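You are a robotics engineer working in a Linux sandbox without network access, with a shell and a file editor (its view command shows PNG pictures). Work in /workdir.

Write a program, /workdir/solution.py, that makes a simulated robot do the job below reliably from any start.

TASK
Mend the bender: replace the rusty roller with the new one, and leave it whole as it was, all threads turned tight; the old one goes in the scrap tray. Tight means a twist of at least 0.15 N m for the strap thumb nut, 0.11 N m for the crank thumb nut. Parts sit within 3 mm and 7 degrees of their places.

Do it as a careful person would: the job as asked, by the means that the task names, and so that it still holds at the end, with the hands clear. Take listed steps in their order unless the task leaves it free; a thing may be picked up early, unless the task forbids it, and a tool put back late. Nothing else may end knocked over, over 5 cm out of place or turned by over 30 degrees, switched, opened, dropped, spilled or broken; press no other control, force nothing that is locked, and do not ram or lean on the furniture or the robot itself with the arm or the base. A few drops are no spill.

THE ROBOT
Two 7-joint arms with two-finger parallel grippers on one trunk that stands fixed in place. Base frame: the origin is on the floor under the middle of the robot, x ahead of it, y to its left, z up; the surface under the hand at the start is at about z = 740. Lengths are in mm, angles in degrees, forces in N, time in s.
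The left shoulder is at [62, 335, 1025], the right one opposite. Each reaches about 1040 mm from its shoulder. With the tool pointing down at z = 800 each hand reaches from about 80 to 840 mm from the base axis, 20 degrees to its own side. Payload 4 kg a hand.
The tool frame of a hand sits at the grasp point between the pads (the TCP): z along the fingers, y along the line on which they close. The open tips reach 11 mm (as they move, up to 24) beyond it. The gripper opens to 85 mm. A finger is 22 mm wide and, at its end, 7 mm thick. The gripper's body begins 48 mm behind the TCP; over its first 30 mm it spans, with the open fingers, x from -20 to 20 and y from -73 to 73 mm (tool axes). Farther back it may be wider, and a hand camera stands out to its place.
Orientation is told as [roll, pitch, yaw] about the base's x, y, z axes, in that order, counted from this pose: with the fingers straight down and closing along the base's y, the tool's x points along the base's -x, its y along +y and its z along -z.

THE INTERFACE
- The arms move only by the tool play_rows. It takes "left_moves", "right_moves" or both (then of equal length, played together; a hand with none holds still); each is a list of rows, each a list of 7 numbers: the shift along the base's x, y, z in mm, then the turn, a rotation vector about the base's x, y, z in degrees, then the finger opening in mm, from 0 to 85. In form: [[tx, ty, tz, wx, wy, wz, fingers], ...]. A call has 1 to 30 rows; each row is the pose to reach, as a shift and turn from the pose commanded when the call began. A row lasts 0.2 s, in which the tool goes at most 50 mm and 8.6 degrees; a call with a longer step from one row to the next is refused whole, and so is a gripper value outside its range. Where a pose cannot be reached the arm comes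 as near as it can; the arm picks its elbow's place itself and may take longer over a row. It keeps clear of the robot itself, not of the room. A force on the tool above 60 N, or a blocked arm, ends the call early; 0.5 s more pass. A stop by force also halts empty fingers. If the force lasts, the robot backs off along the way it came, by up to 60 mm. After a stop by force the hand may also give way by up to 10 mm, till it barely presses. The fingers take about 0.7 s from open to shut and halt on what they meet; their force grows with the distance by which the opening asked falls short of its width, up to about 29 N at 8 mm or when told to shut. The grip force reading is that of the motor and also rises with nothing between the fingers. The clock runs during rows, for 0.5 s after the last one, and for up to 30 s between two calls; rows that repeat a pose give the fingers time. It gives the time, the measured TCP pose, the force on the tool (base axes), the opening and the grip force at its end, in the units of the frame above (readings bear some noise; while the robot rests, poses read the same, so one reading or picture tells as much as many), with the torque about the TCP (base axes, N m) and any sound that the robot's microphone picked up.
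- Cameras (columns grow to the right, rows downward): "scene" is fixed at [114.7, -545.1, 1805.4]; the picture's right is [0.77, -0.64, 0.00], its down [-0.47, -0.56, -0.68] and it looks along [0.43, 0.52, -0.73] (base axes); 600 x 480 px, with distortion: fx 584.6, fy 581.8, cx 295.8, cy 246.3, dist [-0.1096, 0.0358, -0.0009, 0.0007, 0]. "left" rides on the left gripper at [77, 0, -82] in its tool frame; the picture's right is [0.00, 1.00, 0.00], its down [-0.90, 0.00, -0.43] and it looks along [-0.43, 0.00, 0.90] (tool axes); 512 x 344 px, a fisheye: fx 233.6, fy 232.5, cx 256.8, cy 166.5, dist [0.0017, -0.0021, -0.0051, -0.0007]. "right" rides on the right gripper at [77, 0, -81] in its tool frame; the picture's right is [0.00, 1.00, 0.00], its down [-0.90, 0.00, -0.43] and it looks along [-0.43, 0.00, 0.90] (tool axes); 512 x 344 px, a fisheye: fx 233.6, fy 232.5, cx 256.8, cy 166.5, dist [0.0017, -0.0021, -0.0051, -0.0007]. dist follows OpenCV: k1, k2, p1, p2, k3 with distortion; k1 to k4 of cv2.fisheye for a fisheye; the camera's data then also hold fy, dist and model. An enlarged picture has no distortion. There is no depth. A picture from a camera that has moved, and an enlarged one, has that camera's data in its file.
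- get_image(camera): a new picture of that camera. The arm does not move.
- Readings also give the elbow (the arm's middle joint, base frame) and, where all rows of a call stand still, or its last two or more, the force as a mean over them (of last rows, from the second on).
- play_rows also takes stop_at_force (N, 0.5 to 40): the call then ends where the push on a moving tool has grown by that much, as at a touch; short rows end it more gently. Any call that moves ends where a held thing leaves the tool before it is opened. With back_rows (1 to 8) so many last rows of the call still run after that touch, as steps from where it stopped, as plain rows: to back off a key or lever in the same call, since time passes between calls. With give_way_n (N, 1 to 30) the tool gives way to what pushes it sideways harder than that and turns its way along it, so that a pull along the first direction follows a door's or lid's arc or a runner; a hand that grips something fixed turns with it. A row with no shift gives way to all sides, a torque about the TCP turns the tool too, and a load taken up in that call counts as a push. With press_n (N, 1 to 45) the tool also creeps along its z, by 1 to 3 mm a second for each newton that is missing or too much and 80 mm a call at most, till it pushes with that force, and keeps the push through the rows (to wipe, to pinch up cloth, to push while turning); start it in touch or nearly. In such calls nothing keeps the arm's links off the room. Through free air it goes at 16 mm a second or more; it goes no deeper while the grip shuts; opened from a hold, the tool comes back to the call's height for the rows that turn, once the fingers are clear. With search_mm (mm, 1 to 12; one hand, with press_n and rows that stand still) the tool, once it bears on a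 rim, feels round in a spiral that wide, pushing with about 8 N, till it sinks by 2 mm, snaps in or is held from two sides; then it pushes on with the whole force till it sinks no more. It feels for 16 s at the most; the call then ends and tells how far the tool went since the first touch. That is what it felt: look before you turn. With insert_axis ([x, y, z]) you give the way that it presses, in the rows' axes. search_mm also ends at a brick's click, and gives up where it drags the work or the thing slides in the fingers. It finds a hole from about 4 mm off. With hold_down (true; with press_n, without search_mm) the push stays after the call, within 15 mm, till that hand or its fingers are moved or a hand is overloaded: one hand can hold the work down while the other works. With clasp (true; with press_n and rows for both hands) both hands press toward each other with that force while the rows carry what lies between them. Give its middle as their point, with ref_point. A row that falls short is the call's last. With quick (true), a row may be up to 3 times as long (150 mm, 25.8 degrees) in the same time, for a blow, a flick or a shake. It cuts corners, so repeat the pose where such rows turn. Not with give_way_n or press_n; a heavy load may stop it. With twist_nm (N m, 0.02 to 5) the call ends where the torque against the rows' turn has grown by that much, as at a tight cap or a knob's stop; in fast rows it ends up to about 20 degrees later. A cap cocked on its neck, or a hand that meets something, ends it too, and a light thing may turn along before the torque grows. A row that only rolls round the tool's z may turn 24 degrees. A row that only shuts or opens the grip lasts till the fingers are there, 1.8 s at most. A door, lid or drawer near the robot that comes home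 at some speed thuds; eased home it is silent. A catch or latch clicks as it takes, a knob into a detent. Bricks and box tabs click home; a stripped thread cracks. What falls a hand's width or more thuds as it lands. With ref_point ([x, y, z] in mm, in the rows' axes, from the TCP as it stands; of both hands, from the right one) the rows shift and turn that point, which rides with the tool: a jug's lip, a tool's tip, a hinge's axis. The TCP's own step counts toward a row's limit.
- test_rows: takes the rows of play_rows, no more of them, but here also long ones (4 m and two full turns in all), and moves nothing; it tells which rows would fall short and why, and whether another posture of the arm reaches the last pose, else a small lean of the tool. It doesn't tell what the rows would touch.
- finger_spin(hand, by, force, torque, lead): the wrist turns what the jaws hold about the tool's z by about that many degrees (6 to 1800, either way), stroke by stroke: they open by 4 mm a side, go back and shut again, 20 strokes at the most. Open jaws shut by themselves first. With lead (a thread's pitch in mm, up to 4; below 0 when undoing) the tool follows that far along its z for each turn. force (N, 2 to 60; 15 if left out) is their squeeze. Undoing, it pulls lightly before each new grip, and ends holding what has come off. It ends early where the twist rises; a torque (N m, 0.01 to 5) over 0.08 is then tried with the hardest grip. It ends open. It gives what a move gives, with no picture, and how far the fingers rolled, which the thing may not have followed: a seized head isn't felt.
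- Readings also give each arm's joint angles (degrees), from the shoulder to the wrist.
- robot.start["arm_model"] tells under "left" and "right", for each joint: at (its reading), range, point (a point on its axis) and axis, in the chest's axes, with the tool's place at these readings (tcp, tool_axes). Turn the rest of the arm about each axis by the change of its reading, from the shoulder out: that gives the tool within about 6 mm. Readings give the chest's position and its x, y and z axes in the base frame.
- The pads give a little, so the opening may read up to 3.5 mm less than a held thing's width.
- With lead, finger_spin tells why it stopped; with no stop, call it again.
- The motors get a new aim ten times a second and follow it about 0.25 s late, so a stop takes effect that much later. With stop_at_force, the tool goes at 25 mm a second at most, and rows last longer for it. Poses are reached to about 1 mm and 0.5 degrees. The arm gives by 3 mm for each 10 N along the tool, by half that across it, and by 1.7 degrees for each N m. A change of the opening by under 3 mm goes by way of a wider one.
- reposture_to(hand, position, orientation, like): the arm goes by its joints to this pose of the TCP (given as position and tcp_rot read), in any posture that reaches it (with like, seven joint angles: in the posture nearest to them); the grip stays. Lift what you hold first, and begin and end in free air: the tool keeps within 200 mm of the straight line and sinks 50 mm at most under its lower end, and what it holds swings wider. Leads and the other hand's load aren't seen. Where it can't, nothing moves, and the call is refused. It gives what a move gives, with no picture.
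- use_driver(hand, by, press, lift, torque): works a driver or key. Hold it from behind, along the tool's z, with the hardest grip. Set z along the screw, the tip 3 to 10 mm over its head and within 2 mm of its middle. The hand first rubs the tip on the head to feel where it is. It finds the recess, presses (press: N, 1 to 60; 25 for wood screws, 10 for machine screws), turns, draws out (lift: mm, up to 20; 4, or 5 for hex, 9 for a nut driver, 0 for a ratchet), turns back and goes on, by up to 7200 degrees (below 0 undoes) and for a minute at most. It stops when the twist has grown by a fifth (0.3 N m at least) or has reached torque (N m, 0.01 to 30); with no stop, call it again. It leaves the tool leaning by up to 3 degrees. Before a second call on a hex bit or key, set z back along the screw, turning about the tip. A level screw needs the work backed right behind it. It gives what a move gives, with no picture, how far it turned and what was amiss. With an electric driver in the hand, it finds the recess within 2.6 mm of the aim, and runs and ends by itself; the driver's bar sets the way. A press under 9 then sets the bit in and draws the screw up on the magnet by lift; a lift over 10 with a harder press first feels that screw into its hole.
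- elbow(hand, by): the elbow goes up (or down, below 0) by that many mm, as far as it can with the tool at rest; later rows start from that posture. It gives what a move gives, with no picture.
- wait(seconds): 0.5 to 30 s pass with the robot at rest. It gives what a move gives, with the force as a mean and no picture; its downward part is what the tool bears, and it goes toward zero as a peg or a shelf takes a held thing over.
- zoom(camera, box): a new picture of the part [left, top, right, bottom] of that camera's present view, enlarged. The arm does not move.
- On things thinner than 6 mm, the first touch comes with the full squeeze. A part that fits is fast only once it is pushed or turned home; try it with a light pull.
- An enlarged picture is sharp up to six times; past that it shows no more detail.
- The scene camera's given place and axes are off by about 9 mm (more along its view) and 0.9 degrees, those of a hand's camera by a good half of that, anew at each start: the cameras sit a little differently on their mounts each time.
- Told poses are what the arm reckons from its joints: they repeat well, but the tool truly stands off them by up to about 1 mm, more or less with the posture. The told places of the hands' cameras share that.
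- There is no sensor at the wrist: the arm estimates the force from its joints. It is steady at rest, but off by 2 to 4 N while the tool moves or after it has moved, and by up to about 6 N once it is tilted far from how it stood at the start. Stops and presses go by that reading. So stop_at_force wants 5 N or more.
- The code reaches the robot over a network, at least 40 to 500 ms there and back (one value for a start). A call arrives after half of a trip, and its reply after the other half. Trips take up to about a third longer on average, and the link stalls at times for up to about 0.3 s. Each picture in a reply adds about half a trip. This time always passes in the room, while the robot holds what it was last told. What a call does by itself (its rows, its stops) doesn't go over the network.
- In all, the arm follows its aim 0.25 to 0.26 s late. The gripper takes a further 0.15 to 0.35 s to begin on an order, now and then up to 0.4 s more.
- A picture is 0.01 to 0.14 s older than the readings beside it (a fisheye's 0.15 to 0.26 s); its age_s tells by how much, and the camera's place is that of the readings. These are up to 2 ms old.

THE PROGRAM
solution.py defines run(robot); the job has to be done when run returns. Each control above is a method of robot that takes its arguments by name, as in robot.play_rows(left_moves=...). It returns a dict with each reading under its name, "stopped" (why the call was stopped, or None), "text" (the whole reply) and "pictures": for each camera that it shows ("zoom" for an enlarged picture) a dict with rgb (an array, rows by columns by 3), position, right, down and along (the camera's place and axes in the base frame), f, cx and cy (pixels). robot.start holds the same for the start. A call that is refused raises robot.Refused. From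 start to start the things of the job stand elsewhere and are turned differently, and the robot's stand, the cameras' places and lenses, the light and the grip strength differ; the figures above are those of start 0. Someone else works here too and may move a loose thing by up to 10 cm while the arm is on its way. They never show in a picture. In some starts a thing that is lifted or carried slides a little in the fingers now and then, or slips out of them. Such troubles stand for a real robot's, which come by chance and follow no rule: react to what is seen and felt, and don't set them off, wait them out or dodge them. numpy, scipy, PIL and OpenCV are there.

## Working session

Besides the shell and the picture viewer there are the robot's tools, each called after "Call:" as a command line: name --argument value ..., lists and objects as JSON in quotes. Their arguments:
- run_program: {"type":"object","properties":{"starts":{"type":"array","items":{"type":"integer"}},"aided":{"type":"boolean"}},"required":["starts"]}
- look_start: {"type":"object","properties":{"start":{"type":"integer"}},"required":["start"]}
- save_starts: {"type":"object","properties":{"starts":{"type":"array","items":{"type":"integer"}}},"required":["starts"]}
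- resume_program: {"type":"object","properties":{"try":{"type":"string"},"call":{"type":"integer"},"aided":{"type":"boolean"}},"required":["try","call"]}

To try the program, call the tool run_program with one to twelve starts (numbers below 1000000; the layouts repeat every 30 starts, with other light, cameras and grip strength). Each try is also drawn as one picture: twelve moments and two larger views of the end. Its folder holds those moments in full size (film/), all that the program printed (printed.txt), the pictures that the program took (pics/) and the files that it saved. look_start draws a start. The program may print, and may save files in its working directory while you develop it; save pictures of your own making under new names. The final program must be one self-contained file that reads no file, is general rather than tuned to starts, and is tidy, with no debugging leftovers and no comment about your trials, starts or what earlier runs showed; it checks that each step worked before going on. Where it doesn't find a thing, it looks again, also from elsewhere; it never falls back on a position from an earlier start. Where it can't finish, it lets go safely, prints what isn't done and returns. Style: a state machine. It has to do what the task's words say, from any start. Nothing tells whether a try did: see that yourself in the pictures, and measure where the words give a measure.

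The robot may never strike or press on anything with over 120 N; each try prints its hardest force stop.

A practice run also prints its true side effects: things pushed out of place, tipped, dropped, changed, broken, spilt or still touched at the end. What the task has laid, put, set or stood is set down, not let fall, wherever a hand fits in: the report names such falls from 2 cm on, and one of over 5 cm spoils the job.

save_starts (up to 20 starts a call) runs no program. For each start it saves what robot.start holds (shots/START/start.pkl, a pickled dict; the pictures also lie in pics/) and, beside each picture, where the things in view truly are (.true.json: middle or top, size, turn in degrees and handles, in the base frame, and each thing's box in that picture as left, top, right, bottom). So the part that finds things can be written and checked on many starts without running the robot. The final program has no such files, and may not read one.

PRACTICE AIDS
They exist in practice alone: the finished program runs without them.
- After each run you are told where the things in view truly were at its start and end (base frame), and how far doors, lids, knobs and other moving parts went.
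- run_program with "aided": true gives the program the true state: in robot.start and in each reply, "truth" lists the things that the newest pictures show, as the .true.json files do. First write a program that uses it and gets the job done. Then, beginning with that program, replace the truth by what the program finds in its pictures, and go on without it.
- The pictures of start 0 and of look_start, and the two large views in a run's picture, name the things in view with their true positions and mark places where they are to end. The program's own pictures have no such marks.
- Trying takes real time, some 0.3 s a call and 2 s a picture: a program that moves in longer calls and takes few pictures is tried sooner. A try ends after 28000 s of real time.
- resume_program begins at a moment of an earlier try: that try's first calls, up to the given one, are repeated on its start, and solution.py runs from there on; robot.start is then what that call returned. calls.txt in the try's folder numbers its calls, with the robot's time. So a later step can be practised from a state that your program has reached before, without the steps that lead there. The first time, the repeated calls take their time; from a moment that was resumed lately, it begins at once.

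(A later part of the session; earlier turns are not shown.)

Call:
run_program --starts '[0,1,2,3,4,5,6,7,8,9,10,11]' --aided true

```text
start 0: the program ran to its end; ended at 2089 s after 833 calls; force stops 0; side effects: none; picture: runs/028_start0/film.png
truly, at the start (base frame, mm): guide roller middle [563.0, 190.0, 780.0], turned -90.0 degrees; guide roller middle [563.0, 130.0, 780.0], turned -90.0 degrees; new roller middle [698.0, 292.0, 766.0], turned 3.0 degrees; top strap middle [596.0, 160.0, 798.0], turned -90.0 degrees; bender crank middle [566.0, 160.0, 843.0], turned 180.0 degrees; strap thumb nut middle [596.0, 218.0, 809.0], turned -90.0 degrees; strap thumb nut middle [596.0, 102.0, 809.0], turned -90.0 degrees; crank thumb nut middle [596.0, 160.0, 846.0], turned -90.0 degrees; rusty roller middle [596.0, 160.0, 798.0], turned -90.0 degrees; tray top [610.0, -60.0, 744.0], turned -123.0 degrees; scrap tray middle [610.0, -60.0, 755.0], turned -123.0 degrees; leaflet middle [860.0, 287.0, 873.0], turned -95.0 degrees
truly, at the end (base frame, mm): guide roller middle [563.0, 190.0, 780.0], turned -90.0 degrees; guide roller middle [563.0, 130.0, 780.0], turned -90.0 degrees; new roller middle [596.0, 160.0, 798.0], turned -28.0 degrees; top strap middle [596.0, 160.0, 798.0], turned 90.0 degrees; bender crank middle [566.0, 158.0, 842.0], turned -175.0 degrees; strap thumb nut middle [596.0, 218.0, 809.0], turned -49.0 degrees; strap thumb nut middle [596.0, 102.0, 809.0], turned -67.0 degrees; crank thumb nut middle [541.0, 400.0, 747.0], turned 157.0 degrees; rusty roller middle [611.0, -60.0, 770.0], turned -103.0 degrees; tray top [611.0, -61.0, 744.0], turned -123.0 degrees; leaflet middle [860.0, 287.0, 873.0],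 turned -95.0 degrees
Not done: crank thumb nut.
END t 2089.1 calls 830 mishaps 7 elbow (484.0, 'c587') cpu 246

start 1: the program ran to its end; ended at 1408 s after 629 calls; force stops 0; side effects: none; picture: runs/028_start1/film.png
truly, at the start (base frame, mm): guide roller middle [514.0, 140.0, 780.0], turned -90.0 degrees; guide roller middle [514.0, 80.0, 780.0], turned -90.0 degrees; new roller middle [417.0, 27.0, 766.0], turned 1.0 degrees; top strap middle [546.0, 110.0, 798.0], turned -90.0 degrees; bender crank middle [516.0, 110.0, 843.0], turned 180.0 degrees; strap thumb nut middle [546.0, 168.0, 809.0], turned -90.0 degrees; strap thumb nut middle [546.0, 52.0, 809.0], turned -90.0 degrees; crank thumb nut middle [546.0, 110.0, 846.0], turned -90.0 degrees; rusty roller middle [546.0, 110.0, 798.0], turned -90.0 degrees; tray top [598.0, -91.0, 744.0], turned -71.0 degrees; scrap tray middle [598.0, -91.0, 755.0], turned -71.0 degrees; ukulele neck block middle [688.0, -290.0, 766.0], turned -90.0 degrees
truly, at the end (base frame, mm): guide roller middle [514.0, 140.0, 780.0], turned -90.0 degrees; guide roller middle [514.0, 80.0, 780.0], turned -90.0 degrees; new roller middle [546.0, 110.0, 798.0], turned -35.0 degrees; top strap middle [547.0, 110.0, 798.0], turned -90.0 degrees; bender crank middle [517.0, 110.0, 844.0], turned 180.0 degrees; strap thumb nut middle [546.0, 168.0, 809.0], turned -33.0 degrees; strap thumb nut middle [546.0, 52.0, 809.0], turned -46.0 degrees; crank thumb nut middle [546.0, 110.0, 846.0], turned -40.0 degrees; rusty roller middle [603.0, -103.0, 770.0], turned -57.0 degrees; tray top [603.0, -103.0, 744.0], turned -67.0 degrees; scrap tray middle [603.0, -103.0, 755.0], turned -67.0 degrees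; leaflet middle [859.0, 183.0, 873.0], turned -84.0 degrees
END t 1407.3 calls 629 mishaps 4 elbow (432.1, 'c466') cpu 130

start 2: the program ran to its end; ended at 1691 s after 565 calls; force stops 0; side effects: none; picture: runs/028_start2/film.png
truly, at the start (base frame, mm): guide roller middle [563.0, 140.0, 780.0], turned -90.0 degrees; guide roller middle [563.0, 80.0, 780.0], turned -90.0 degrees; new roller middle [721.0, 333.0, 766.0], turned -163.0 degrees; top strap middle [596.0, 110.0, 798.0], turned -90.0 degrees; bender crank middle [566.0, 110.0, 843.0], turned 180.0 degrees; strap thumb nut middle [596.0, 168.0, 809.0], turned -90.0 degrees; strap thumb nut middle [596.0, 52.0, 809.0], turned -90.0 degrees; crank thumb nut middle [596.0, 110.0, 846.0], turned -90.0 degrees; rusty roller middle [596.0, 110.0, 798.0], turned -90.0 degrees; tray top [634.0, -142.0, 744.0], turned -79.0 degrees
truly, at the end (base frame, mm): guide roller middle [563.0, 140.0, 780.0], turned -90.0 degrees; guide roller middle [563.0, 80.0, 780.0], turned -90.0 degrees; new roller middle [596.0, 110.0, 798.0], turned 114.0 degrees; top strap middle [576.0, 160.0, 787.0], turned 135.0 degrees; bender crank middle [581.0, 351.0, 759.0], turned -180.0 degrees; strap thumb nut middle [595.0, -39.0, 747.0], turned 150.0 degrees; strap thumb nut middle [501.0, -132.0, 747.0], turned 141.0 degrees; crank thumb nut middle [535.0, -54.0, 747.0], turned 145.0 degrees; rusty roller middle [634.0, -142.0, 770.0], turned -108.0 degrees; tray top [634.0, -142.0, 744.0], turned -79.0 degrees; scrap tray middle [634.0, -142.0, 755.0], turned -79.0 degrees; leaflet middle [922.0, 76.0, 873.0], turned -91.0 degrees
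Not done: top strap, right strap thumb nut, left strap thumb nut, crank, crank thumb nut.
END t 1690.7 calls 565 mishaps 6 elbow (409.8, 'c113') cpu 352

start 3: the program ran to its end; ended at 1547 s after 709 calls; force stops 0; side effects: none; picture: runs/028_start3/film.png
truly, at the start (base frame, mm): guide roller middle [513.0, 190.0, 780.0], turned -90.0 degrees; guide roller middle [513.0, 130.0, 780.0], turned -90.0 degrees; new roller middle [407.0, 132.0, 766.0], turned 27.0 degrees; top strap middle [546.0, 160.0, 798.0], turned -90.0 degrees; bender crank middle [516.0, 160.0, 843.0], turned 180.0 degrees; strap thumb nut middle [546.0, 218.0, 809.0], turned -90.0 degrees; strap thumb nut middle [546.0, 102.0, 809.0], turned -90.0 degrees; crank thumb nut middle [546.0, 160.0, 846.0], turned -90.0 degrees; rusty roller middle [546.0, 160.0, 798.0], turned -90.0 degrees; tray top [643.0, -79.0, 744.0], turned -93.0 degrees; scrap tray middle [643.0, -79.0, 755.0], turned -93.0 degrees; ukulele neck block middle [688.0, -240.0, 766.0], turned -90.0 degrees
truly, at the end (base frame, mm): guide roller middle [513.0, 190.0, 780.0], turned -90.0 degrees; guide roller middle [513.0, 130.0, 780.0], turned -90.0 degrees; new roller middle [546.0, 160.0, 798.0], turned 49.0 degrees; top strap middle [546.0, 160.0, 798.0], turned -90.0 degrees; bender crank middle [516.0, 160.0, 844.0], turned -180.0 degrees; strap thumb nut middle [546.0, 218.0, 809.0], turned 164.0 degrees; strap thumb nut middle [546.0, 102.0, 809.0], turned -71.0 degrees; crank thumb nut middle [546.0, 160.0, 846.0], turned 50.0 degrees; rusty roller middle [644.0, -79.0, 770.0], turned -133.0 degrees; tray top [643.0, -79.0, 744.0], turned -93.0 degrees; scrap tray middle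 [643.0, -79.0, 755.0], turned -93.0 degrees; leaflet middle [876.0, 234.0, 873.0], turned -73.0 degrees
END t 1546.9 calls 709 mishaps 5 elbow (465.0, 'c462') cpu 131

start 4: the program ran to its end; ended at 1543 s after 689 calls; force stops 0; side effects: none; picture: runs/028_start4/film.png
truly, at the start (base frame, mm): guide roller middle [514.0, 190.0, 780.0], turned -90.0 degrees; guide roller middle [514.0, 130.0, 780.0], turned -90.0 degrees; new roller middle [621.0, 337.0, 766.0], turned -89.0 degrees; top strap middle [546.0, 160.0, 798.0], turned -90.0 degrees; bender crank middle [516.0, 160.0, 843.0], turned 180.0 degrees; strap thumb nut middle [546.0, 218.0, 809.0], turned -90.0 degrees; strap thumb nut middle [546.0, 102.0, 809.0], turned -90.0 degrees; crank thumb nut middle [546.0, 160.0, 846.0], turned -90.0 degrees; rusty roller middle [546.0, 160.0, 798.0], turned -90.0 degrees; tray top [606.0, -75.0, 744.0], turned -74.0 degrees; scrap tray middle [606.0, -75.0, 755.0], turned -74.0 degrees
truly, at the end (base frame, mm): guide roller middle [514.0, 190.0, 780.0], turned -90.0 degrees; guide roller middle [514.0, 130.0, 780.0], turned -90.0 degrees; new roller middle [546.0, 160.0, 798.0], turned -178.0 degrees; top strap middle [546.0, 160.0, 798.0], turned 90.0 degrees; bender crank middle [516.0, 160.0, 844.0], turned 179.0 degrees; strap thumb nut middle [546.0, 218.0, 809.0], turned -31.0 degrees; strap thumb nut middle [546.0, 102.0, 809.0], turned -36.0 degrees; crank thumb nut middle [546.0, 160.0, 846.0], turned 1.0 degrees; rusty roller middle [593.0, -89.0, 758.0], turned -120.0 degrees; tray top [610.0, -83.0, 744.0], turned -76.0 degrees; leaflet middle [848.0, 141.0, 873.0], turned -92.0 degrees; scrap tray middle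 [610.0, -83.0, 755.0], turned -76.0 degrees
END t 1542.4 calls 689 mishaps 5 elbow (482.0, 'c519') cpu 146

start 5: the program ran to its end; ended at 1166 s after 417 calls; force stops 0; side effects: none; picture: runs/028_start5/film.png
truly, at the start (base frame, mm): guide roller middle [463.0, 140.0, 780.0], turned -90.0 degrees; guide roller middle [463.0, 80.0, 780.0], turned -90.0 degrees; new roller middle [570.0, 209.0, 766.0], turned -7.0 degrees; top strap middle [496.0, 110.0, 798.0], turned -90.0 degrees; bender crank middle [466.0, 110.0, 843.0], turned 180.0 degrees; strap thumb nut middle [496.0, 168.0, 809.0], turned -90.0 degrees; strap thumb nut middle [496.0, 52.0, 809.0], turned -90.0 degrees; crank thumb nut middle [496.0, 110.0, 846.0], turned -90.0 degrees; rusty roller middle [496.0, 110.0, 798.0], turned -90.0 degrees; tray top [623.0, -56.0, 744.0], turned -115.0 degrees; scrap tray middle [623.0, -56.0, 755.0], turned -115.0 degrees; ukulele neck block middle [638.0, -290.0, 766.0], turned -90.0 degrees
truly, at the end (base frame, mm): guide roller middle [463.0, 140.0, 780.0], turned -90.0 degrees; guide roller middle [463.0, 80.0, 780.0], turned -90.0 degrees; new roller middle [570.0, 209.0, 766.0], turned -7.0 degrees; top strap middle [481.0, -131.0, 744.0], turned 90.0 degrees; bender crank middle [497.0, 365.0, 759.0], turned -180.0 degrees; strap thumb nut middle [407.0, -40.0, 747.0], turned 136.0 degrees; strap thumb nut middle [406.0, 259.0, 747.0], turned -169.0 degrees; crank thumb nut middle [480.0, 274.0, 747.0], turned -94.0 degrees; rusty roller middle [628.0, -49.0, 761.0], turned 84.0 degrees; tray top [635.0, -24.0, 744.0], turned -115.0 degrees; scrap tray middle [635.0, -24.0, 755.0], turned -115.0 degrees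; leaflet middle [847.0, 74.0, 873.0], turned -82.0 degrees; ukulele neck block middle [638.0, -290.0, 766.0], turned -90.0 degrees
Not done: rusty roller, new roller, top strap, right strap thumb nut, left strap thumb nut, crank, crank thumb nut.
END t 1166.4 calls 417 mishaps 3 elbow (436.9, 'c114') cpu 266

start 6: the program ran to its end; ended at 1755 s after 712 calls; force stops 0; side effects: fb top on the floor; picture: runs/028_start6/film.png
truly, at the start (base frame, mm): guide roller middle [564.0, 140.0, 780.0], turned -90.0 degrees; guide roller middle [564.0, 80.0, 780.0], turned -90.0 degrees; new roller middle [642.0, 265.0, 766.0], turned 95.0 degrees; top strap middle [596.0, 110.0, 798.0], turned -90.0 degrees; bender crank middle [566.0, 110.0, 843.0], turned 180.0 degrees; strap thumb nut middle [596.0, 168.0, 809.0], turned -90.0 degrees; strap thumb nut middle [596.0, 52.0, 809.0], turned -90.0 degrees; crank thumb nut middle [596.0, 110.0, 846.0], turned -90.0 degrees; rusty roller middle [596.0, 110.0, 798.0], turned -90.0 degrees; tray top [654.0, -130.0, 744.0], turned -107.0 degrees; scrap tray middle [654.0, -130.0, 755.0], turned -107.0 degrees; leaflet middle [841.0, 227.0, 873.0], turned -101.0 degrees
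truly, at the end (base frame, mm): guide roller middle [563.0, 140.0, 780.0], turned -90.0 degrees; guide roller middle [564.0, 80.0, 780.0], turned -90.0 degrees; new roller middle [596.0, 110.0, 798.0], turned 27.0 degrees; top strap middle [596.0, 110.0, 798.0], turned 90.0 degrees; bender crank middle [566.0, 107.0, 842.0], turned -175.0 degrees; strap thumb nut middle [596.0, 168.0, 809.0], turned 50.0 degrees; strap thumb nut middle [596.0, 52.0, 809.0], turned 71.0 degrees; rusty roller middle [655.0, -131.0, 770.0], turned -106.0 degrees; tray top [654.0, -130.0, 744.0], turned -107.0 degrees; leaflet middle [841.0, 227.0, 873.0], turned -101.0 degrees; scrap tray middle [654.0, -130.0, 755.0], turned -107.0 degrees
Not done: crank thumb nut.
END t 1754.7 calls 712 mishaps 8 elbow (421.9, 'c397') cpu 311

start 7: the program ran to its end; ended at 1274 s after 487 calls; force stops 0; side effects: none; picture: runs/028_start7/film.png
truly, at the start (base frame, mm): guide roller middle [564.0, 190.0, 780.0], turned -90.0 degrees; guide roller middle [564.0, 130.0, 780.0], turned -90.0 degrees; new roller middle [618.0, 424.0, 766.0], turned 56.0 degrees; top strap middle [596.0, 160.0, 798.0], turned -90.0 degrees; bender crank middle [566.0, 160.0, 843.0], turned 180.0 degrees; strap thumb nut middle [596.0, 218.0, 809.0], turned -90.0 degrees; strap thumb nut middle [596.0, 102.0, 809.0], turned -90.0 degrees; crank thumb nut middle [596.0, 160.0, 846.0], turned -90.0 degrees; rusty roller middle [596.0, 160.0, 798.0], turned -90.0 degrees; tray top [680.0, -84.0, 744.0], turned -80.0 degrees; scrap tray middle [680.0, -84.0, 755.0], turned -80.0 degrees
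truly, at the end (base frame, mm): guide roller middle [564.0, 190.0, 780.0], turned -90.0 degrees; guide roller middle [563.0, 130.0, 780.0], turned -90.0 degrees; new roller middle [596.0, 160.0, 798.0], turned 52.0 degrees; top strap middle [576.0, 54.0, 780.0], turned 90.0 degrees; bender crank middle [507.0, 353.0, 759.0], turned -120.0 degrees; strap thumb nut middle [601.0, -26.0, 747.0], turned 119.0 degrees; strap thumb nut middle [645.0, 326.0, 747.0], turned -133.0 degrees; crank thumb nut middle [582.0, 326.0, 747.0], turned -88.0 degrees; rusty roller middle [679.0, -82.0, 770.0], turned -138.0 degrees; tray top [680.0, -84.0, 744.0], turned -80.0 degrees; scrap tray middle [680.0, -84.0, 755.0], turned -80.0 degrees; leaflet middle [965.0, 146.0, 873.0], turned -69.0 degrees
Not done: top strap, right strap thumb nut, left strap thumb nut, crank, crank thumb nut.
END t 1273.5 calls 487 mishaps 5 elbow (448.1, 'c107') cpu 291

start 8: the program ran to its end; ended at 1307 s after 577 calls; force stops 0; side effects: none; picture: runs/028_start8/film.png
truly, at the start (base frame, mm): guide roller middle [613.0, 240.0, 780.0], turned -90.0 degrees; guide roller middle [613.0, 180.0, 780.0], turned -90.0 degrees; new roller middle [593.0, 495.0, 766.0], turned -70.0 degrees; top strap middle [646.0, 210.0, 798.0], turned -90.0 degrees; bender crank middle [616.0, 210.0, 843.0], turned 180.0 degrees; strap thumb nut middle [646.0, 268.0, 809.0], turned -90.0 degrees; strap thumb nut middle [646.0, 152.0, 809.0], turned -90.0 degrees; crank thumb nut middle [646.0, 210.0, 846.0], turned -90.0 degrees; rusty roller middle [646.0, 210.0, 798.0], turned -90.0 degrees; tray top [691.0, 28.0, 744.0], turned -53.0 degrees
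truly, at the end (base frame, mm): guide roller middle [613.0, 240.0, 780.0], turned -90.0 degrees; guide roller middle [613.0, 180.0, 780.0], turned -90.0 degrees; new roller middle [646.0, 211.0, 798.0], turned -113.0 degrees; top strap middle [646.0, 210.0, 798.0], turned 90.0 degrees; bender crank middle [616.0, 210.0, 844.0], turned 179.0 degrees; strap thumb nut middle [646.0, 268.0, 809.0], turned -76.0 degrees; strap thumb nut middle [646.0, 152.0, 809.0], turned 96.0 degrees; crank thumb nut middle [646.0, 210.0, 846.0], turned -45.0 degrees; rusty roller middle [691.0, 27.0, 770.0], turned -95.0 degrees; tray top [692.0, 27.0, 744.0], turned -52.0 degrees; scrap tray middle [692.0, 27.0, 755.0], turned -52.0 degrees; leaflet middle [962.0, 162.0, 873.0], turned -82.0 degrees
END t 1307.3 calls 577 mishaps 3 elbow (462.9, 'c438') cpu 106

start 9: the program ran to its end; ended at 1528 s after 681 calls; force stops 0; side effects: none; picture: runs/028_start9/film.png
truly, at the start (base frame, mm): guide roller middle [414.0, 190.0, 780.0], turned -90.0 degrees; guide roller middle [414.0, 130.0, 780.0], turned -90.0 degrees; new roller middle [302.0, 299.0, 766.0], turned 144.0 degrees; top strap middle [446.0, 160.0, 798.0], turned -90.0 degrees; bender crank middle [416.0, 160.0, 843.0], turned 180.0 degrees; strap thumb nut middle [446.0, 218.0, 809.0], turned -90.0 degrees; strap thumb nut middle [446.0, 102.0, 809.0], turned -90.0 degrees; crank thumb nut middle [446.0, 160.0, 846.0], turned -90.0 degrees; rusty roller middle [446.0, 160.0, 798.0], turned -90.0 degrees; tray top [480.0, -50.0, 744.0], turned -83.0 degrees; scrap tray middle [480.0, -50.0, 755.0], turned -83.0 degrees; leaflet middle [719.0, 269.0, 873.0], turned -94.0 degrees
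truly, at the end (base frame, mm): guide roller middle [414.0, 190.0, 780.0], turned -90.0 degrees; guide roller middle [414.0, 130.0, 780.0], turned -90.0 degrees; new roller middle [446.0, 160.0, 798.0], turned 120.0 degrees; top strap middle [447.0, 159.0, 798.0], turned 90.0 degrees; bender crank middle [416.0, 160.0, 843.0], turned 180.0 degrees; strap thumb nut middle [446.0, 218.0, 809.0], turned -68.0 degrees; strap thumb nut middle [446.0, 102.0, 809.0], turned -61.0 degrees; crank thumb nut middle [446.0, 160.0, 846.0], turned 147.0 degrees; rusty roller middle [480.0, -50.0, 770.0], turned -111.0 degrees; tray top [480.0, -50.0, 744.0], turned -83.0 degrees; leaflet middle [719.0, 269.0, 873.0], turned -94.0 degrees; scrap tray middle [480.0, -50.0, 755.0], turned -83.0 degrees; ukulele neck block middle [588.0, -240.0, 766.0], turned -90.0 degrees
END t 1527.7 calls 681 mishaps 6 elbow (483.1, 'c447') cpu 134

start 10: the program ran to its end; ended at 2291 s after 768 calls; force stops 0; side effects: fb crank on the floor; picture: runs/028_start10/film.png
truly, at the start (base frame, mm): guide roller middle [463.0, 240.0, 780.0], turned -90.0 degrees; guide roller middle [463.0, 180.0, 780.0], turned -90.0 degrees; new roller middle [378.0, 136.0, 766.0], turned -51.0 degrees; top strap middle [496.0, 210.0, 798.0], turned -90.0 degrees; bender crank middle [466.0, 210.0, 843.0], turned 180.0 degrees; strap thumb nut middle [496.0, 268.0, 809.0], turned -90.0 degrees; strap thumb nut middle [496.0, 152.0, 809.0], turned -90.0 degrees; crank thumb nut middle [496.0, 210.0, 846.0], turned -90.0 degrees; rusty roller middle [496.0, 210.0, 798.0], turned -90.0 degrees; tray top [551.0, -20.0, 744.0], turned -98.0 degrees; scrap tray middle [551.0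, -20.0, 755.0], turned -98.0 degrees; ukulele neck block middle [638.0, -190.0, 766.0], turned -90.0 degrees; leaflet middle [698.0, 310.0, 873.0], turned -88.0 degrees
truly, at the end (base frame, mm): guide roller middle [464.0, 240.0, 780.0], turned -90.0 degrees; guide roller middle [463.0, 180.0, 780.0], turned -90.0 degrees; new roller middle [378.0, 136.0, 766.0], turned -51.0 degrees; top strap middle [480.0, 450.0, 744.0], turned -180.0 degrees; bender crank middle [276.0, 165.0, 19.0], turned 128.0 degrees; strap thumb nut middle [435.0, 362.0, 747.0], turned -83.0 degrees; strap thumb nut middle [436.0, -30.0, 747.0], turned -174.0 degrees; crank thumb nut middle [436.0, 46.0, 747.0], turned 146.0 degrees; rusty roller middle [550.0, -20.0, 770.0], turned -104.0 degrees; tray top [551.0, -20.0, 744.0], turned -98.0 degrees; scrap tray middle [551.0, -20.0, 755.0], turned -98.0 degrees; leaflet middle [815.0, 370.0, 873.0], turned -71.0 degrees
Not done: new roller, top strap, right strap thumb nut, left strap thumb nut, crank, crank thumb nut.
END t 2290.6 calls 768 mishaps 4 elbow (511.1, 'c226') cpu 794

start 11: the program ran to its end; ended at 1467 s after 666 calls; force stops 0; side effects: none; picture: runs/028_start11/film.png
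truly, at the start (base frame, mm): guide roller middle [614.0, 140.0, 780.0], turned -90.0 degrees; guide roller middle [614.0, 80.0, 780.0], turned -90.0 degrees; new roller middle [797.0, 86.0, 766.0], turned -113.0 degrees; top strap middle [646.0, 110.0, 798.0], turned -90.0 degrees; bender crank middle [616.0, 110.0, 843.0], turned 180.0 degrees; strap thumb nut middle [646.0, 168.0, 809.0], turned -90.0 degrees; strap thumb nut middle [646.0, 52.0, 809.0], turned -90.0 degrees; crank thumb nut middle [646.0, 110.0, 846.0], turned -90.0 degrees; rusty roller middle [646.0, 110.0, 798.0], turned -90.0 degrees; tray top [725.0, -78.0, 744.0], turned -88.0 degrees; scrap tray middle [725.0, -78.0, 755.0], turned -88.0 degrees
truly, at the end (base frame, mm): guide roller middle [613.0, 140.0, 780.0], turned -89.0 degrees; guide roller middle [614.0, 80.0, 780.0], turned -90.0 degrees; new roller middle [646.0, 110.0, 798.0], turned -119.0 degrees; top strap middle [646.0, 111.0, 798.0], turned -90.0 degrees; bender crank middle [617.0, 110.0, 843.0], turned -180.0 degrees; strap thumb nut middle [646.0, 168.0, 809.0], turned -142.0 degrees; strap thumb nut middle [646.0, 52.0, 809.0], turned 37.0 degrees; crank thumb nut middle [646.0, 110.0, 846.0], turned -6.0 degrees; rusty roller middle [726.0, -95.0, 770.0], turned -144.0 degrees; tray top [725.0, -97.0, 744.0], turned -95.0 degrees; scrap tray middle [725.0, -97.0, 755.0], turned -95.0 degrees
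END t 1466.7 calls 666 mishaps 6 elbow (390.0, 'c109') cpu 120
```

```bash
cd /workdir; grep -c DROP runs/028_start*/log.txt | cut -d: -f2 | paste -sd+ | bc; cat > dev/rep3.sh <<'EOF'
#!/bin/bash
# rep3.sh RUN START [LINES]: the log from the last drop on
f=/workdir/runs/$1_start$2/log.txt
n=$(grep -n "DROP" $f | tail -${4:-1} | head -1 | cut -d: -f1)
tail -n +$n $f | grep -v "on purpose\|get_clear\|met 0.00\|likely#\|survey\| x1 \|peek" | sed 's/thumb //; s/ \+/ /g; s/\.0\b//g' | cut -c1-${5:-130} | head -${3:-20}
EOF
chmod +x dev/rep3.sh; for s in 0 2 5 7; do echo "=== $s"; dev/rep3.sh 028 $s 26; done
```

```text
=== 0
DROP crank nut 161
 search crank nut
 make#85 x2 crank nut met 0.93 at [669.6,348.2,755] tilt 180 err [-0.5,0.2,0.5] tilt 180
1402s c577 take crank nut
 see#86 crank nut met 0.96 at [669.5,348.1,755] yaw 0 tilt 180 err [-0.7,0.1,0.5] tilt 180
 see#87 crank nut met 0.95 at [669.4,348.7,755] yaw 0 tilt 180 err [-0.8,0.7,0.5] tilt 180
 ! 586 play_rows the left upper arm leant on something, up to 6 N at [664, 353.2, 768.1]
 ! 587 play_rows the left upper arm leant on something, up to 9 N at [664, 352.8, 768]
 grip lean -35 width 30.1 off [0.3,-1.1,0.9,-0.1,-0.5,-0.1] wj [67,33,60,430] j [-26,53,-14,95,-53,25,-68] e 484
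1428s c587 lift crank nut
 ! 588 play_rows the left upper arm leant on something, up to 9 N at [663.3, 354.1, 817.2]
1431s c588 park crank nut
 down lean 30 rest 115 off [0.6,-0.1,-0.1,-0.2,0.3,0.1] wj [-1,102,177,355] j [3,74,28,31,-22,108,-168] e 315.8
 search crank nut
 make#90 x2 crank nut met 0.92 at [585.4,373.4,755] tilt 180 err [-0.8,0.4,0.5] tilt 180
1469s c602 take crank nut
 see#91 crank nut met 0.95 at [585.2,373.3,755] yaw 0 tilt 180 err [-1,0.3,0.5] tilt 180
 see#92 crank nut met 0.96 at [585.1,373.5,755] yaw 0 tilt 180 err [-1.1,0.5,0.5] tilt 180
 grip lean -35 width 30.1 off [0.1,-0.2,0.3,0.2,0.2,0.3] wj [-20,89,-31,280] j [4,69,-9,51,28,91,28] e 306
1493s c611 lift crank nut
1496s c612 park crank nut
 down lean 30 rest 115 off [-0.6,0.5,-0.2,-0.1,-0.1,-0.2] wj [-1,90,178,347] j [10,66,33,53,-24,97,-163] e 270
 search crank nut
 make#95 x2 crank nut met 0.93 at [531.5,353,755] tilt 180 err [-0.7,-0,0.5] tilt 180
1535s c627 take crank nut
 see#96 crank nut met 0.94 at [531.1,353,755] yaw 0 tilt 180 err [-1.1,0,0.5] tilt 180
=== 2
DROP top strap 25
 search top strap
 make#84 x2 top strap met 0.49 at [843.7,210.3,750.1] tilt 45 err [264.8,50.4,-34] dyaw -46.4 tilt 90
Mishap: the top strap is not to be seen.
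 search top strap
 make#116 x2 top strap met 0.51 at [843.7,210.5,750.1] tilt 45 err [264.8,50.6,-34] dyaw -46.3 tilt 90
Mishap: the top strap is not to be seen.
1686s c563 give_up top strap
Not done: top strap, right strap nut, left strap thumb nut, crank, crank thumb nut.
END t 1690.7 calls 565 mishaps 6 elbow (409.8, 'c113') cpu 352
=== 5
DROP rusty roller 174
 see#30 scrap tray met 0.99 at [623.5,-58.2,740] yaw 64.9 tilt 0 err [-0.5,-1.2,-0.8] dyaw -0.1 tilt 0
 search rusty roller
 make#34 x2 rusty roller met 0.63 at [606.5,-82.2,761.9] tilt 90 err [-35.7,3.2,0.8] tilt 90
 make#37 x2 rusty roller met 0.33 at [479.8,278,740] tilt 0 err [-137.1,361,4.3] tilt 90
 make#48 x2 rusty roller met 0.79 at [591.8,-80.4,761.5] tilt 92 err [-0.1,-0.2,-0.7] tilt 90
688s c258 take rusty roller
 see#49 rusty roller met 0.82 at [591.5,-80.8,761.5] yaw -5.8 tilt 92 err [-0.3,-0.4,-0.7] tilt 90
700s c260 drag rusty roller
 see#51 scrap tray met 0.47 at [626.2,-42.9,740] yaw 65 tilt 0 err [-8.8,-18.9,-0.8] dyaw 0 tilt 0
 search scrap tray
 make#55 x2 scrap tray met 0.67 at [644.8,-29.5,740] tilt 0 err [9.8,-5.5,-0.8] dyaw -0.2 tilt 0
 search rusty roller
 make#59 x2 rusty roller met 0.60 at [603.6,-46.6,761.9] tilt 90 err [0.8,-0.1,0.8] tilt 90
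 make#62 x2 rusty roller met 0.33 at [479.7,277.6,740] tilt 0 err [-148.2,326.6,4.3] tilt 90
 make#71 x2 rusty roller met 0.64 at [617.6,-47.6,761.9] tilt 90 err [-35.6,4,0.8] tilt 90
 make#73 x2 rusty roller met 0.67 at [602.7,-46.6,761.9] tilt 90 err [-0.1,-0.2,0.8] tilt 90
Mishap: the rusty roller is not to be seen.
 see#81 scrap tray met 0.99 at [634.3,-25.1,740] yaw 64.7 tilt 0 err [-0.7,-1.1,-0.8] dyaw -0.3 tilt 0
 search rusty roller
 make#83 x2 rusty roller met 0.66 at [617.4,-47.9,761.9] tilt 90 err [-35.7,3.7,0.8] tilt 90
 make#85 x2 rusty roller met 0.68 at [603.3,-46.4,761.9] tilt 90 err [0.5,0.1,0.8] tilt 90
 make#99 x2 rusty roller met 0.68 at [602.5,-46.2,761.9] tilt 90 err [-0.3,0.1,0.8] tilt 90
Mishap: the rusty roller is not to be seen.
1162s c415 give_up rusty roller
Not done: rusty roller, new roller, top strap, right strap nut, left strap thumb nut, crank, crank thumb nut.
=== 7
DROP top strap 38
 search top strap
Mishap: the top strap is not to be seen.
 search top strap
 make#110 x2 top strap met 0.48 at [841.4,246.1,750.1] tilt 45 err [262.6,191.1,-27] dyaw 21 tilt 90
Mishap: the top strap is not to be seen.
1270s c485 give_up top strap
Not done: top strap, right strap nut, left strap thumb nut, crank, crank thumb nut.
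END t 1273.5 calls 487 mishaps 5 elbow (448.1, 'c107') cpu 291bash: bc: command not found
```

```bash
cd /workdir && cat runs/028_start*/log.txt | grep -c DROP; for s in 6 10 0; do echo "== $s"; grep -B2 "DROP\|Mishap" runs/028_start$s/log.txt | grep "DROP\|Mishap\| park \| put_on \| scrap " | grep -v purpose | cut -c1-80 | head -14; done; echo; grep -h "Mishap\|  ! " runs/028_start{1,3,4,8,9,11}/log.txt | grep -v "purpose\|thud\|left the tool" | cut -c1-150
```

```text
43
== 6
177s c65 park crank thumb nut
DROP crank thumb nut 168
334s c124 park left strap thumb nut
DROP left strap thumb nut 126
472s c165 park right strap thumb nut
DROP right strap thumb nut 143
632s c260 put_on top strap
DROP top strap 201
1026s c439 put_on crank
DROP crank 79
DROP crank thumb nut 0
Mishap: the crank thumb nut is not to be seen.
Mishap: the crank thumb nut is not to be seen.
== 10
196s c84 park crank
DROP crank 61
Mishap: the crank is not where it was.
Mishap: the crank is not to be seen.
Mishap: the crank is not to be seen.
== 0
186s c63 park crank thumb nut
DROP crank thumb nut 123
Mishap: it found no way there; nothing moved.
Mishap: it found no way there; nothing moved.
Mishap: it found no way there; nothing moved.
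812s c310 put_on new roller
DROP new roller 84
901s c358 put_on top strap
DROP top strap 139
1370s c564 put_on crank thumb nut
DROP crank thumb nut 161

Mishap: the crank is not where it was.
Mishap: the right strap thumb nut is not where it was.
```

View /workdir/runs/028_start7/film.png

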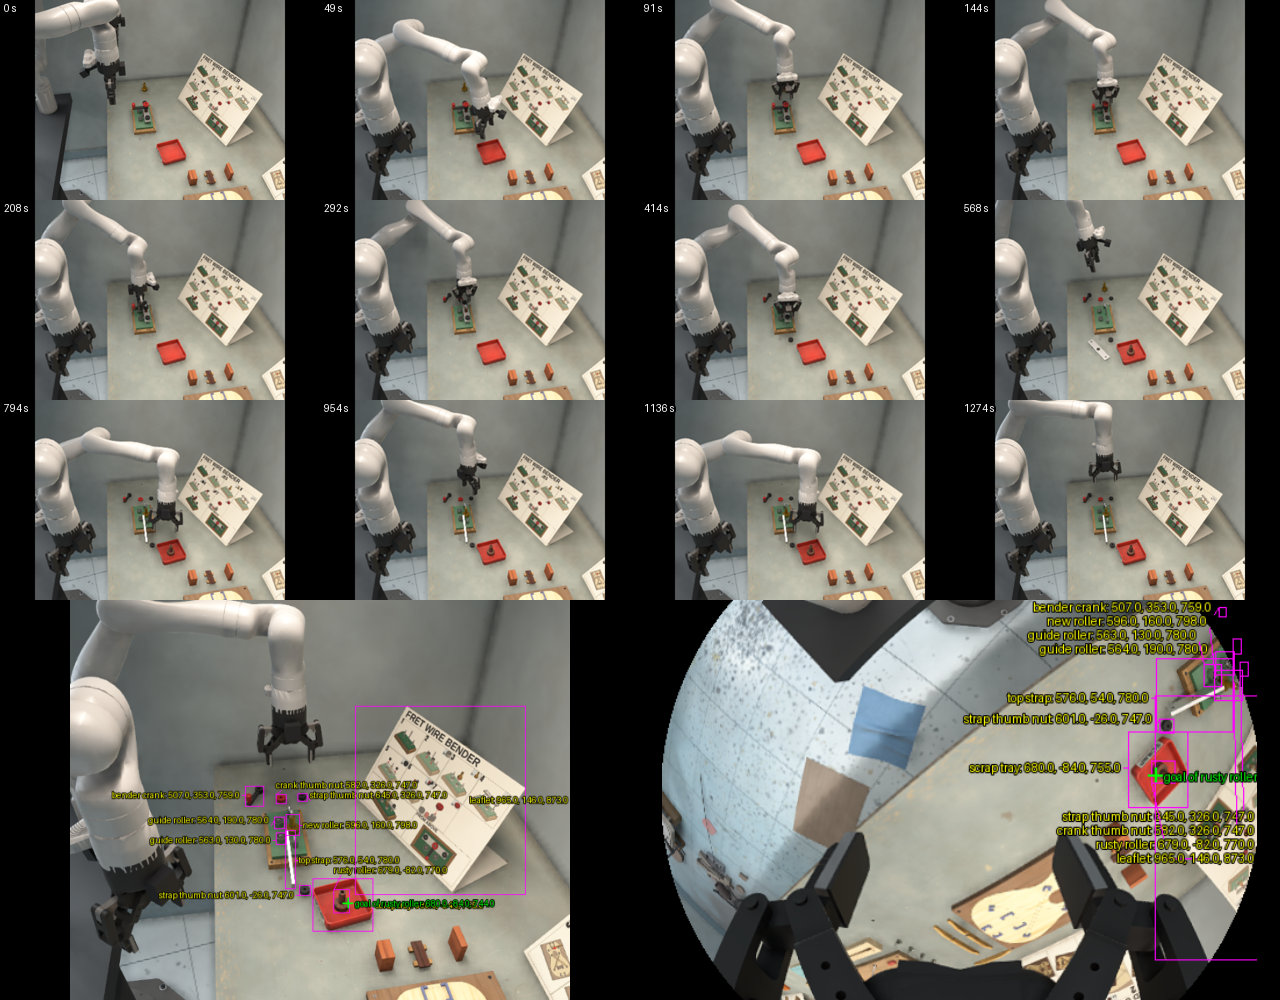

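```bash
cd /workdir && grep -n -B4 -A3 "no way there" runs/028_start0/log.txt | cut -c1-150 | head -40; echo; grep -n "  ! \|take crank$\|drag\|see#.* crank met" runs/028_start10/log.txt | cut -c1-170 | head -20; grep -n "reposture" runs/028_start0/calls.txt | sed -n '1,12p' | cut -c1-220
```

```text
40-303s c109 lift crank thumb nut
41-306s c110 park crank thumb nut
42-    down lean 50 rest 95 off [0.2,0.1,-0.3,0.3,-0.2,-0.1] wj [-39.0,94.0,135.0,-37.0] j [70.0,74.0,16.0,45.0,26.0,91.0,-128.0] e -48.8
43-322s c116 survey crank thumb nut
44:Mishap: it found no way there; nothing moved.
45-324s c118 get_clear crank thumb nut
46-327s c120 survey crank thumb nut
47:Mishap: it found no way there; nothing moved.
48-328s c121 get_clear crank thumb nut
49-331s c123 survey crank thumb nut
50:Mishap: it found no way there; nothing moved.
51-332s c124 get_clear crank thumb nut
52-335s c126 survey crank thumb nut
53-    search crank thumb nut

5:    see#5 crank met 0.91 at [494.0,210.1,824.9] yaw -179.5 tilt 0 err [-1.5,-0.2,1.9] dyaw 0.5 tilt 1
19:185s c74 take crank
20:    see#14 crank met 0.85 at [495.2,210.5,824.0] yaw -176.3 tilt 0 err [-0.2,-0.3,1.0] dyaw 0.7 tilt 3
21:    see#15 crank met 0.86 at [495.2,210.0,824.0] yaw -176.5 tilt 0 err [-0.2,-0.9,1.0] dyaw 0.5 tilt 3
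24:      ! 86 play_rows heard: thud, thud at [458.6, 275.9, 853.9]
36:272s c113 take crank
37:    see#26 crank met 0.35 at [623.3,227.1,751.9] yaw -92.9 tilt 88 err [325.8,33.7,733.6] dyaw 139.1 tilt 3
3:3 12.9 s reposture_to
18:18 45.3 s reposture_to
22:22 49.0 s reposture_to
30:30 67.8 s reposture_to
71:71 207.6 s reposture_to
94:94 266.0 s reposture_to
128:128 342.7 s reposture_to
153:153 411.4 s reposture_to
181:181 481.3 s reposture_to
217:217 597.6 s reposture_to
253:253 716.1 s reposture_to
272:272 751.3 s reposture_to
```

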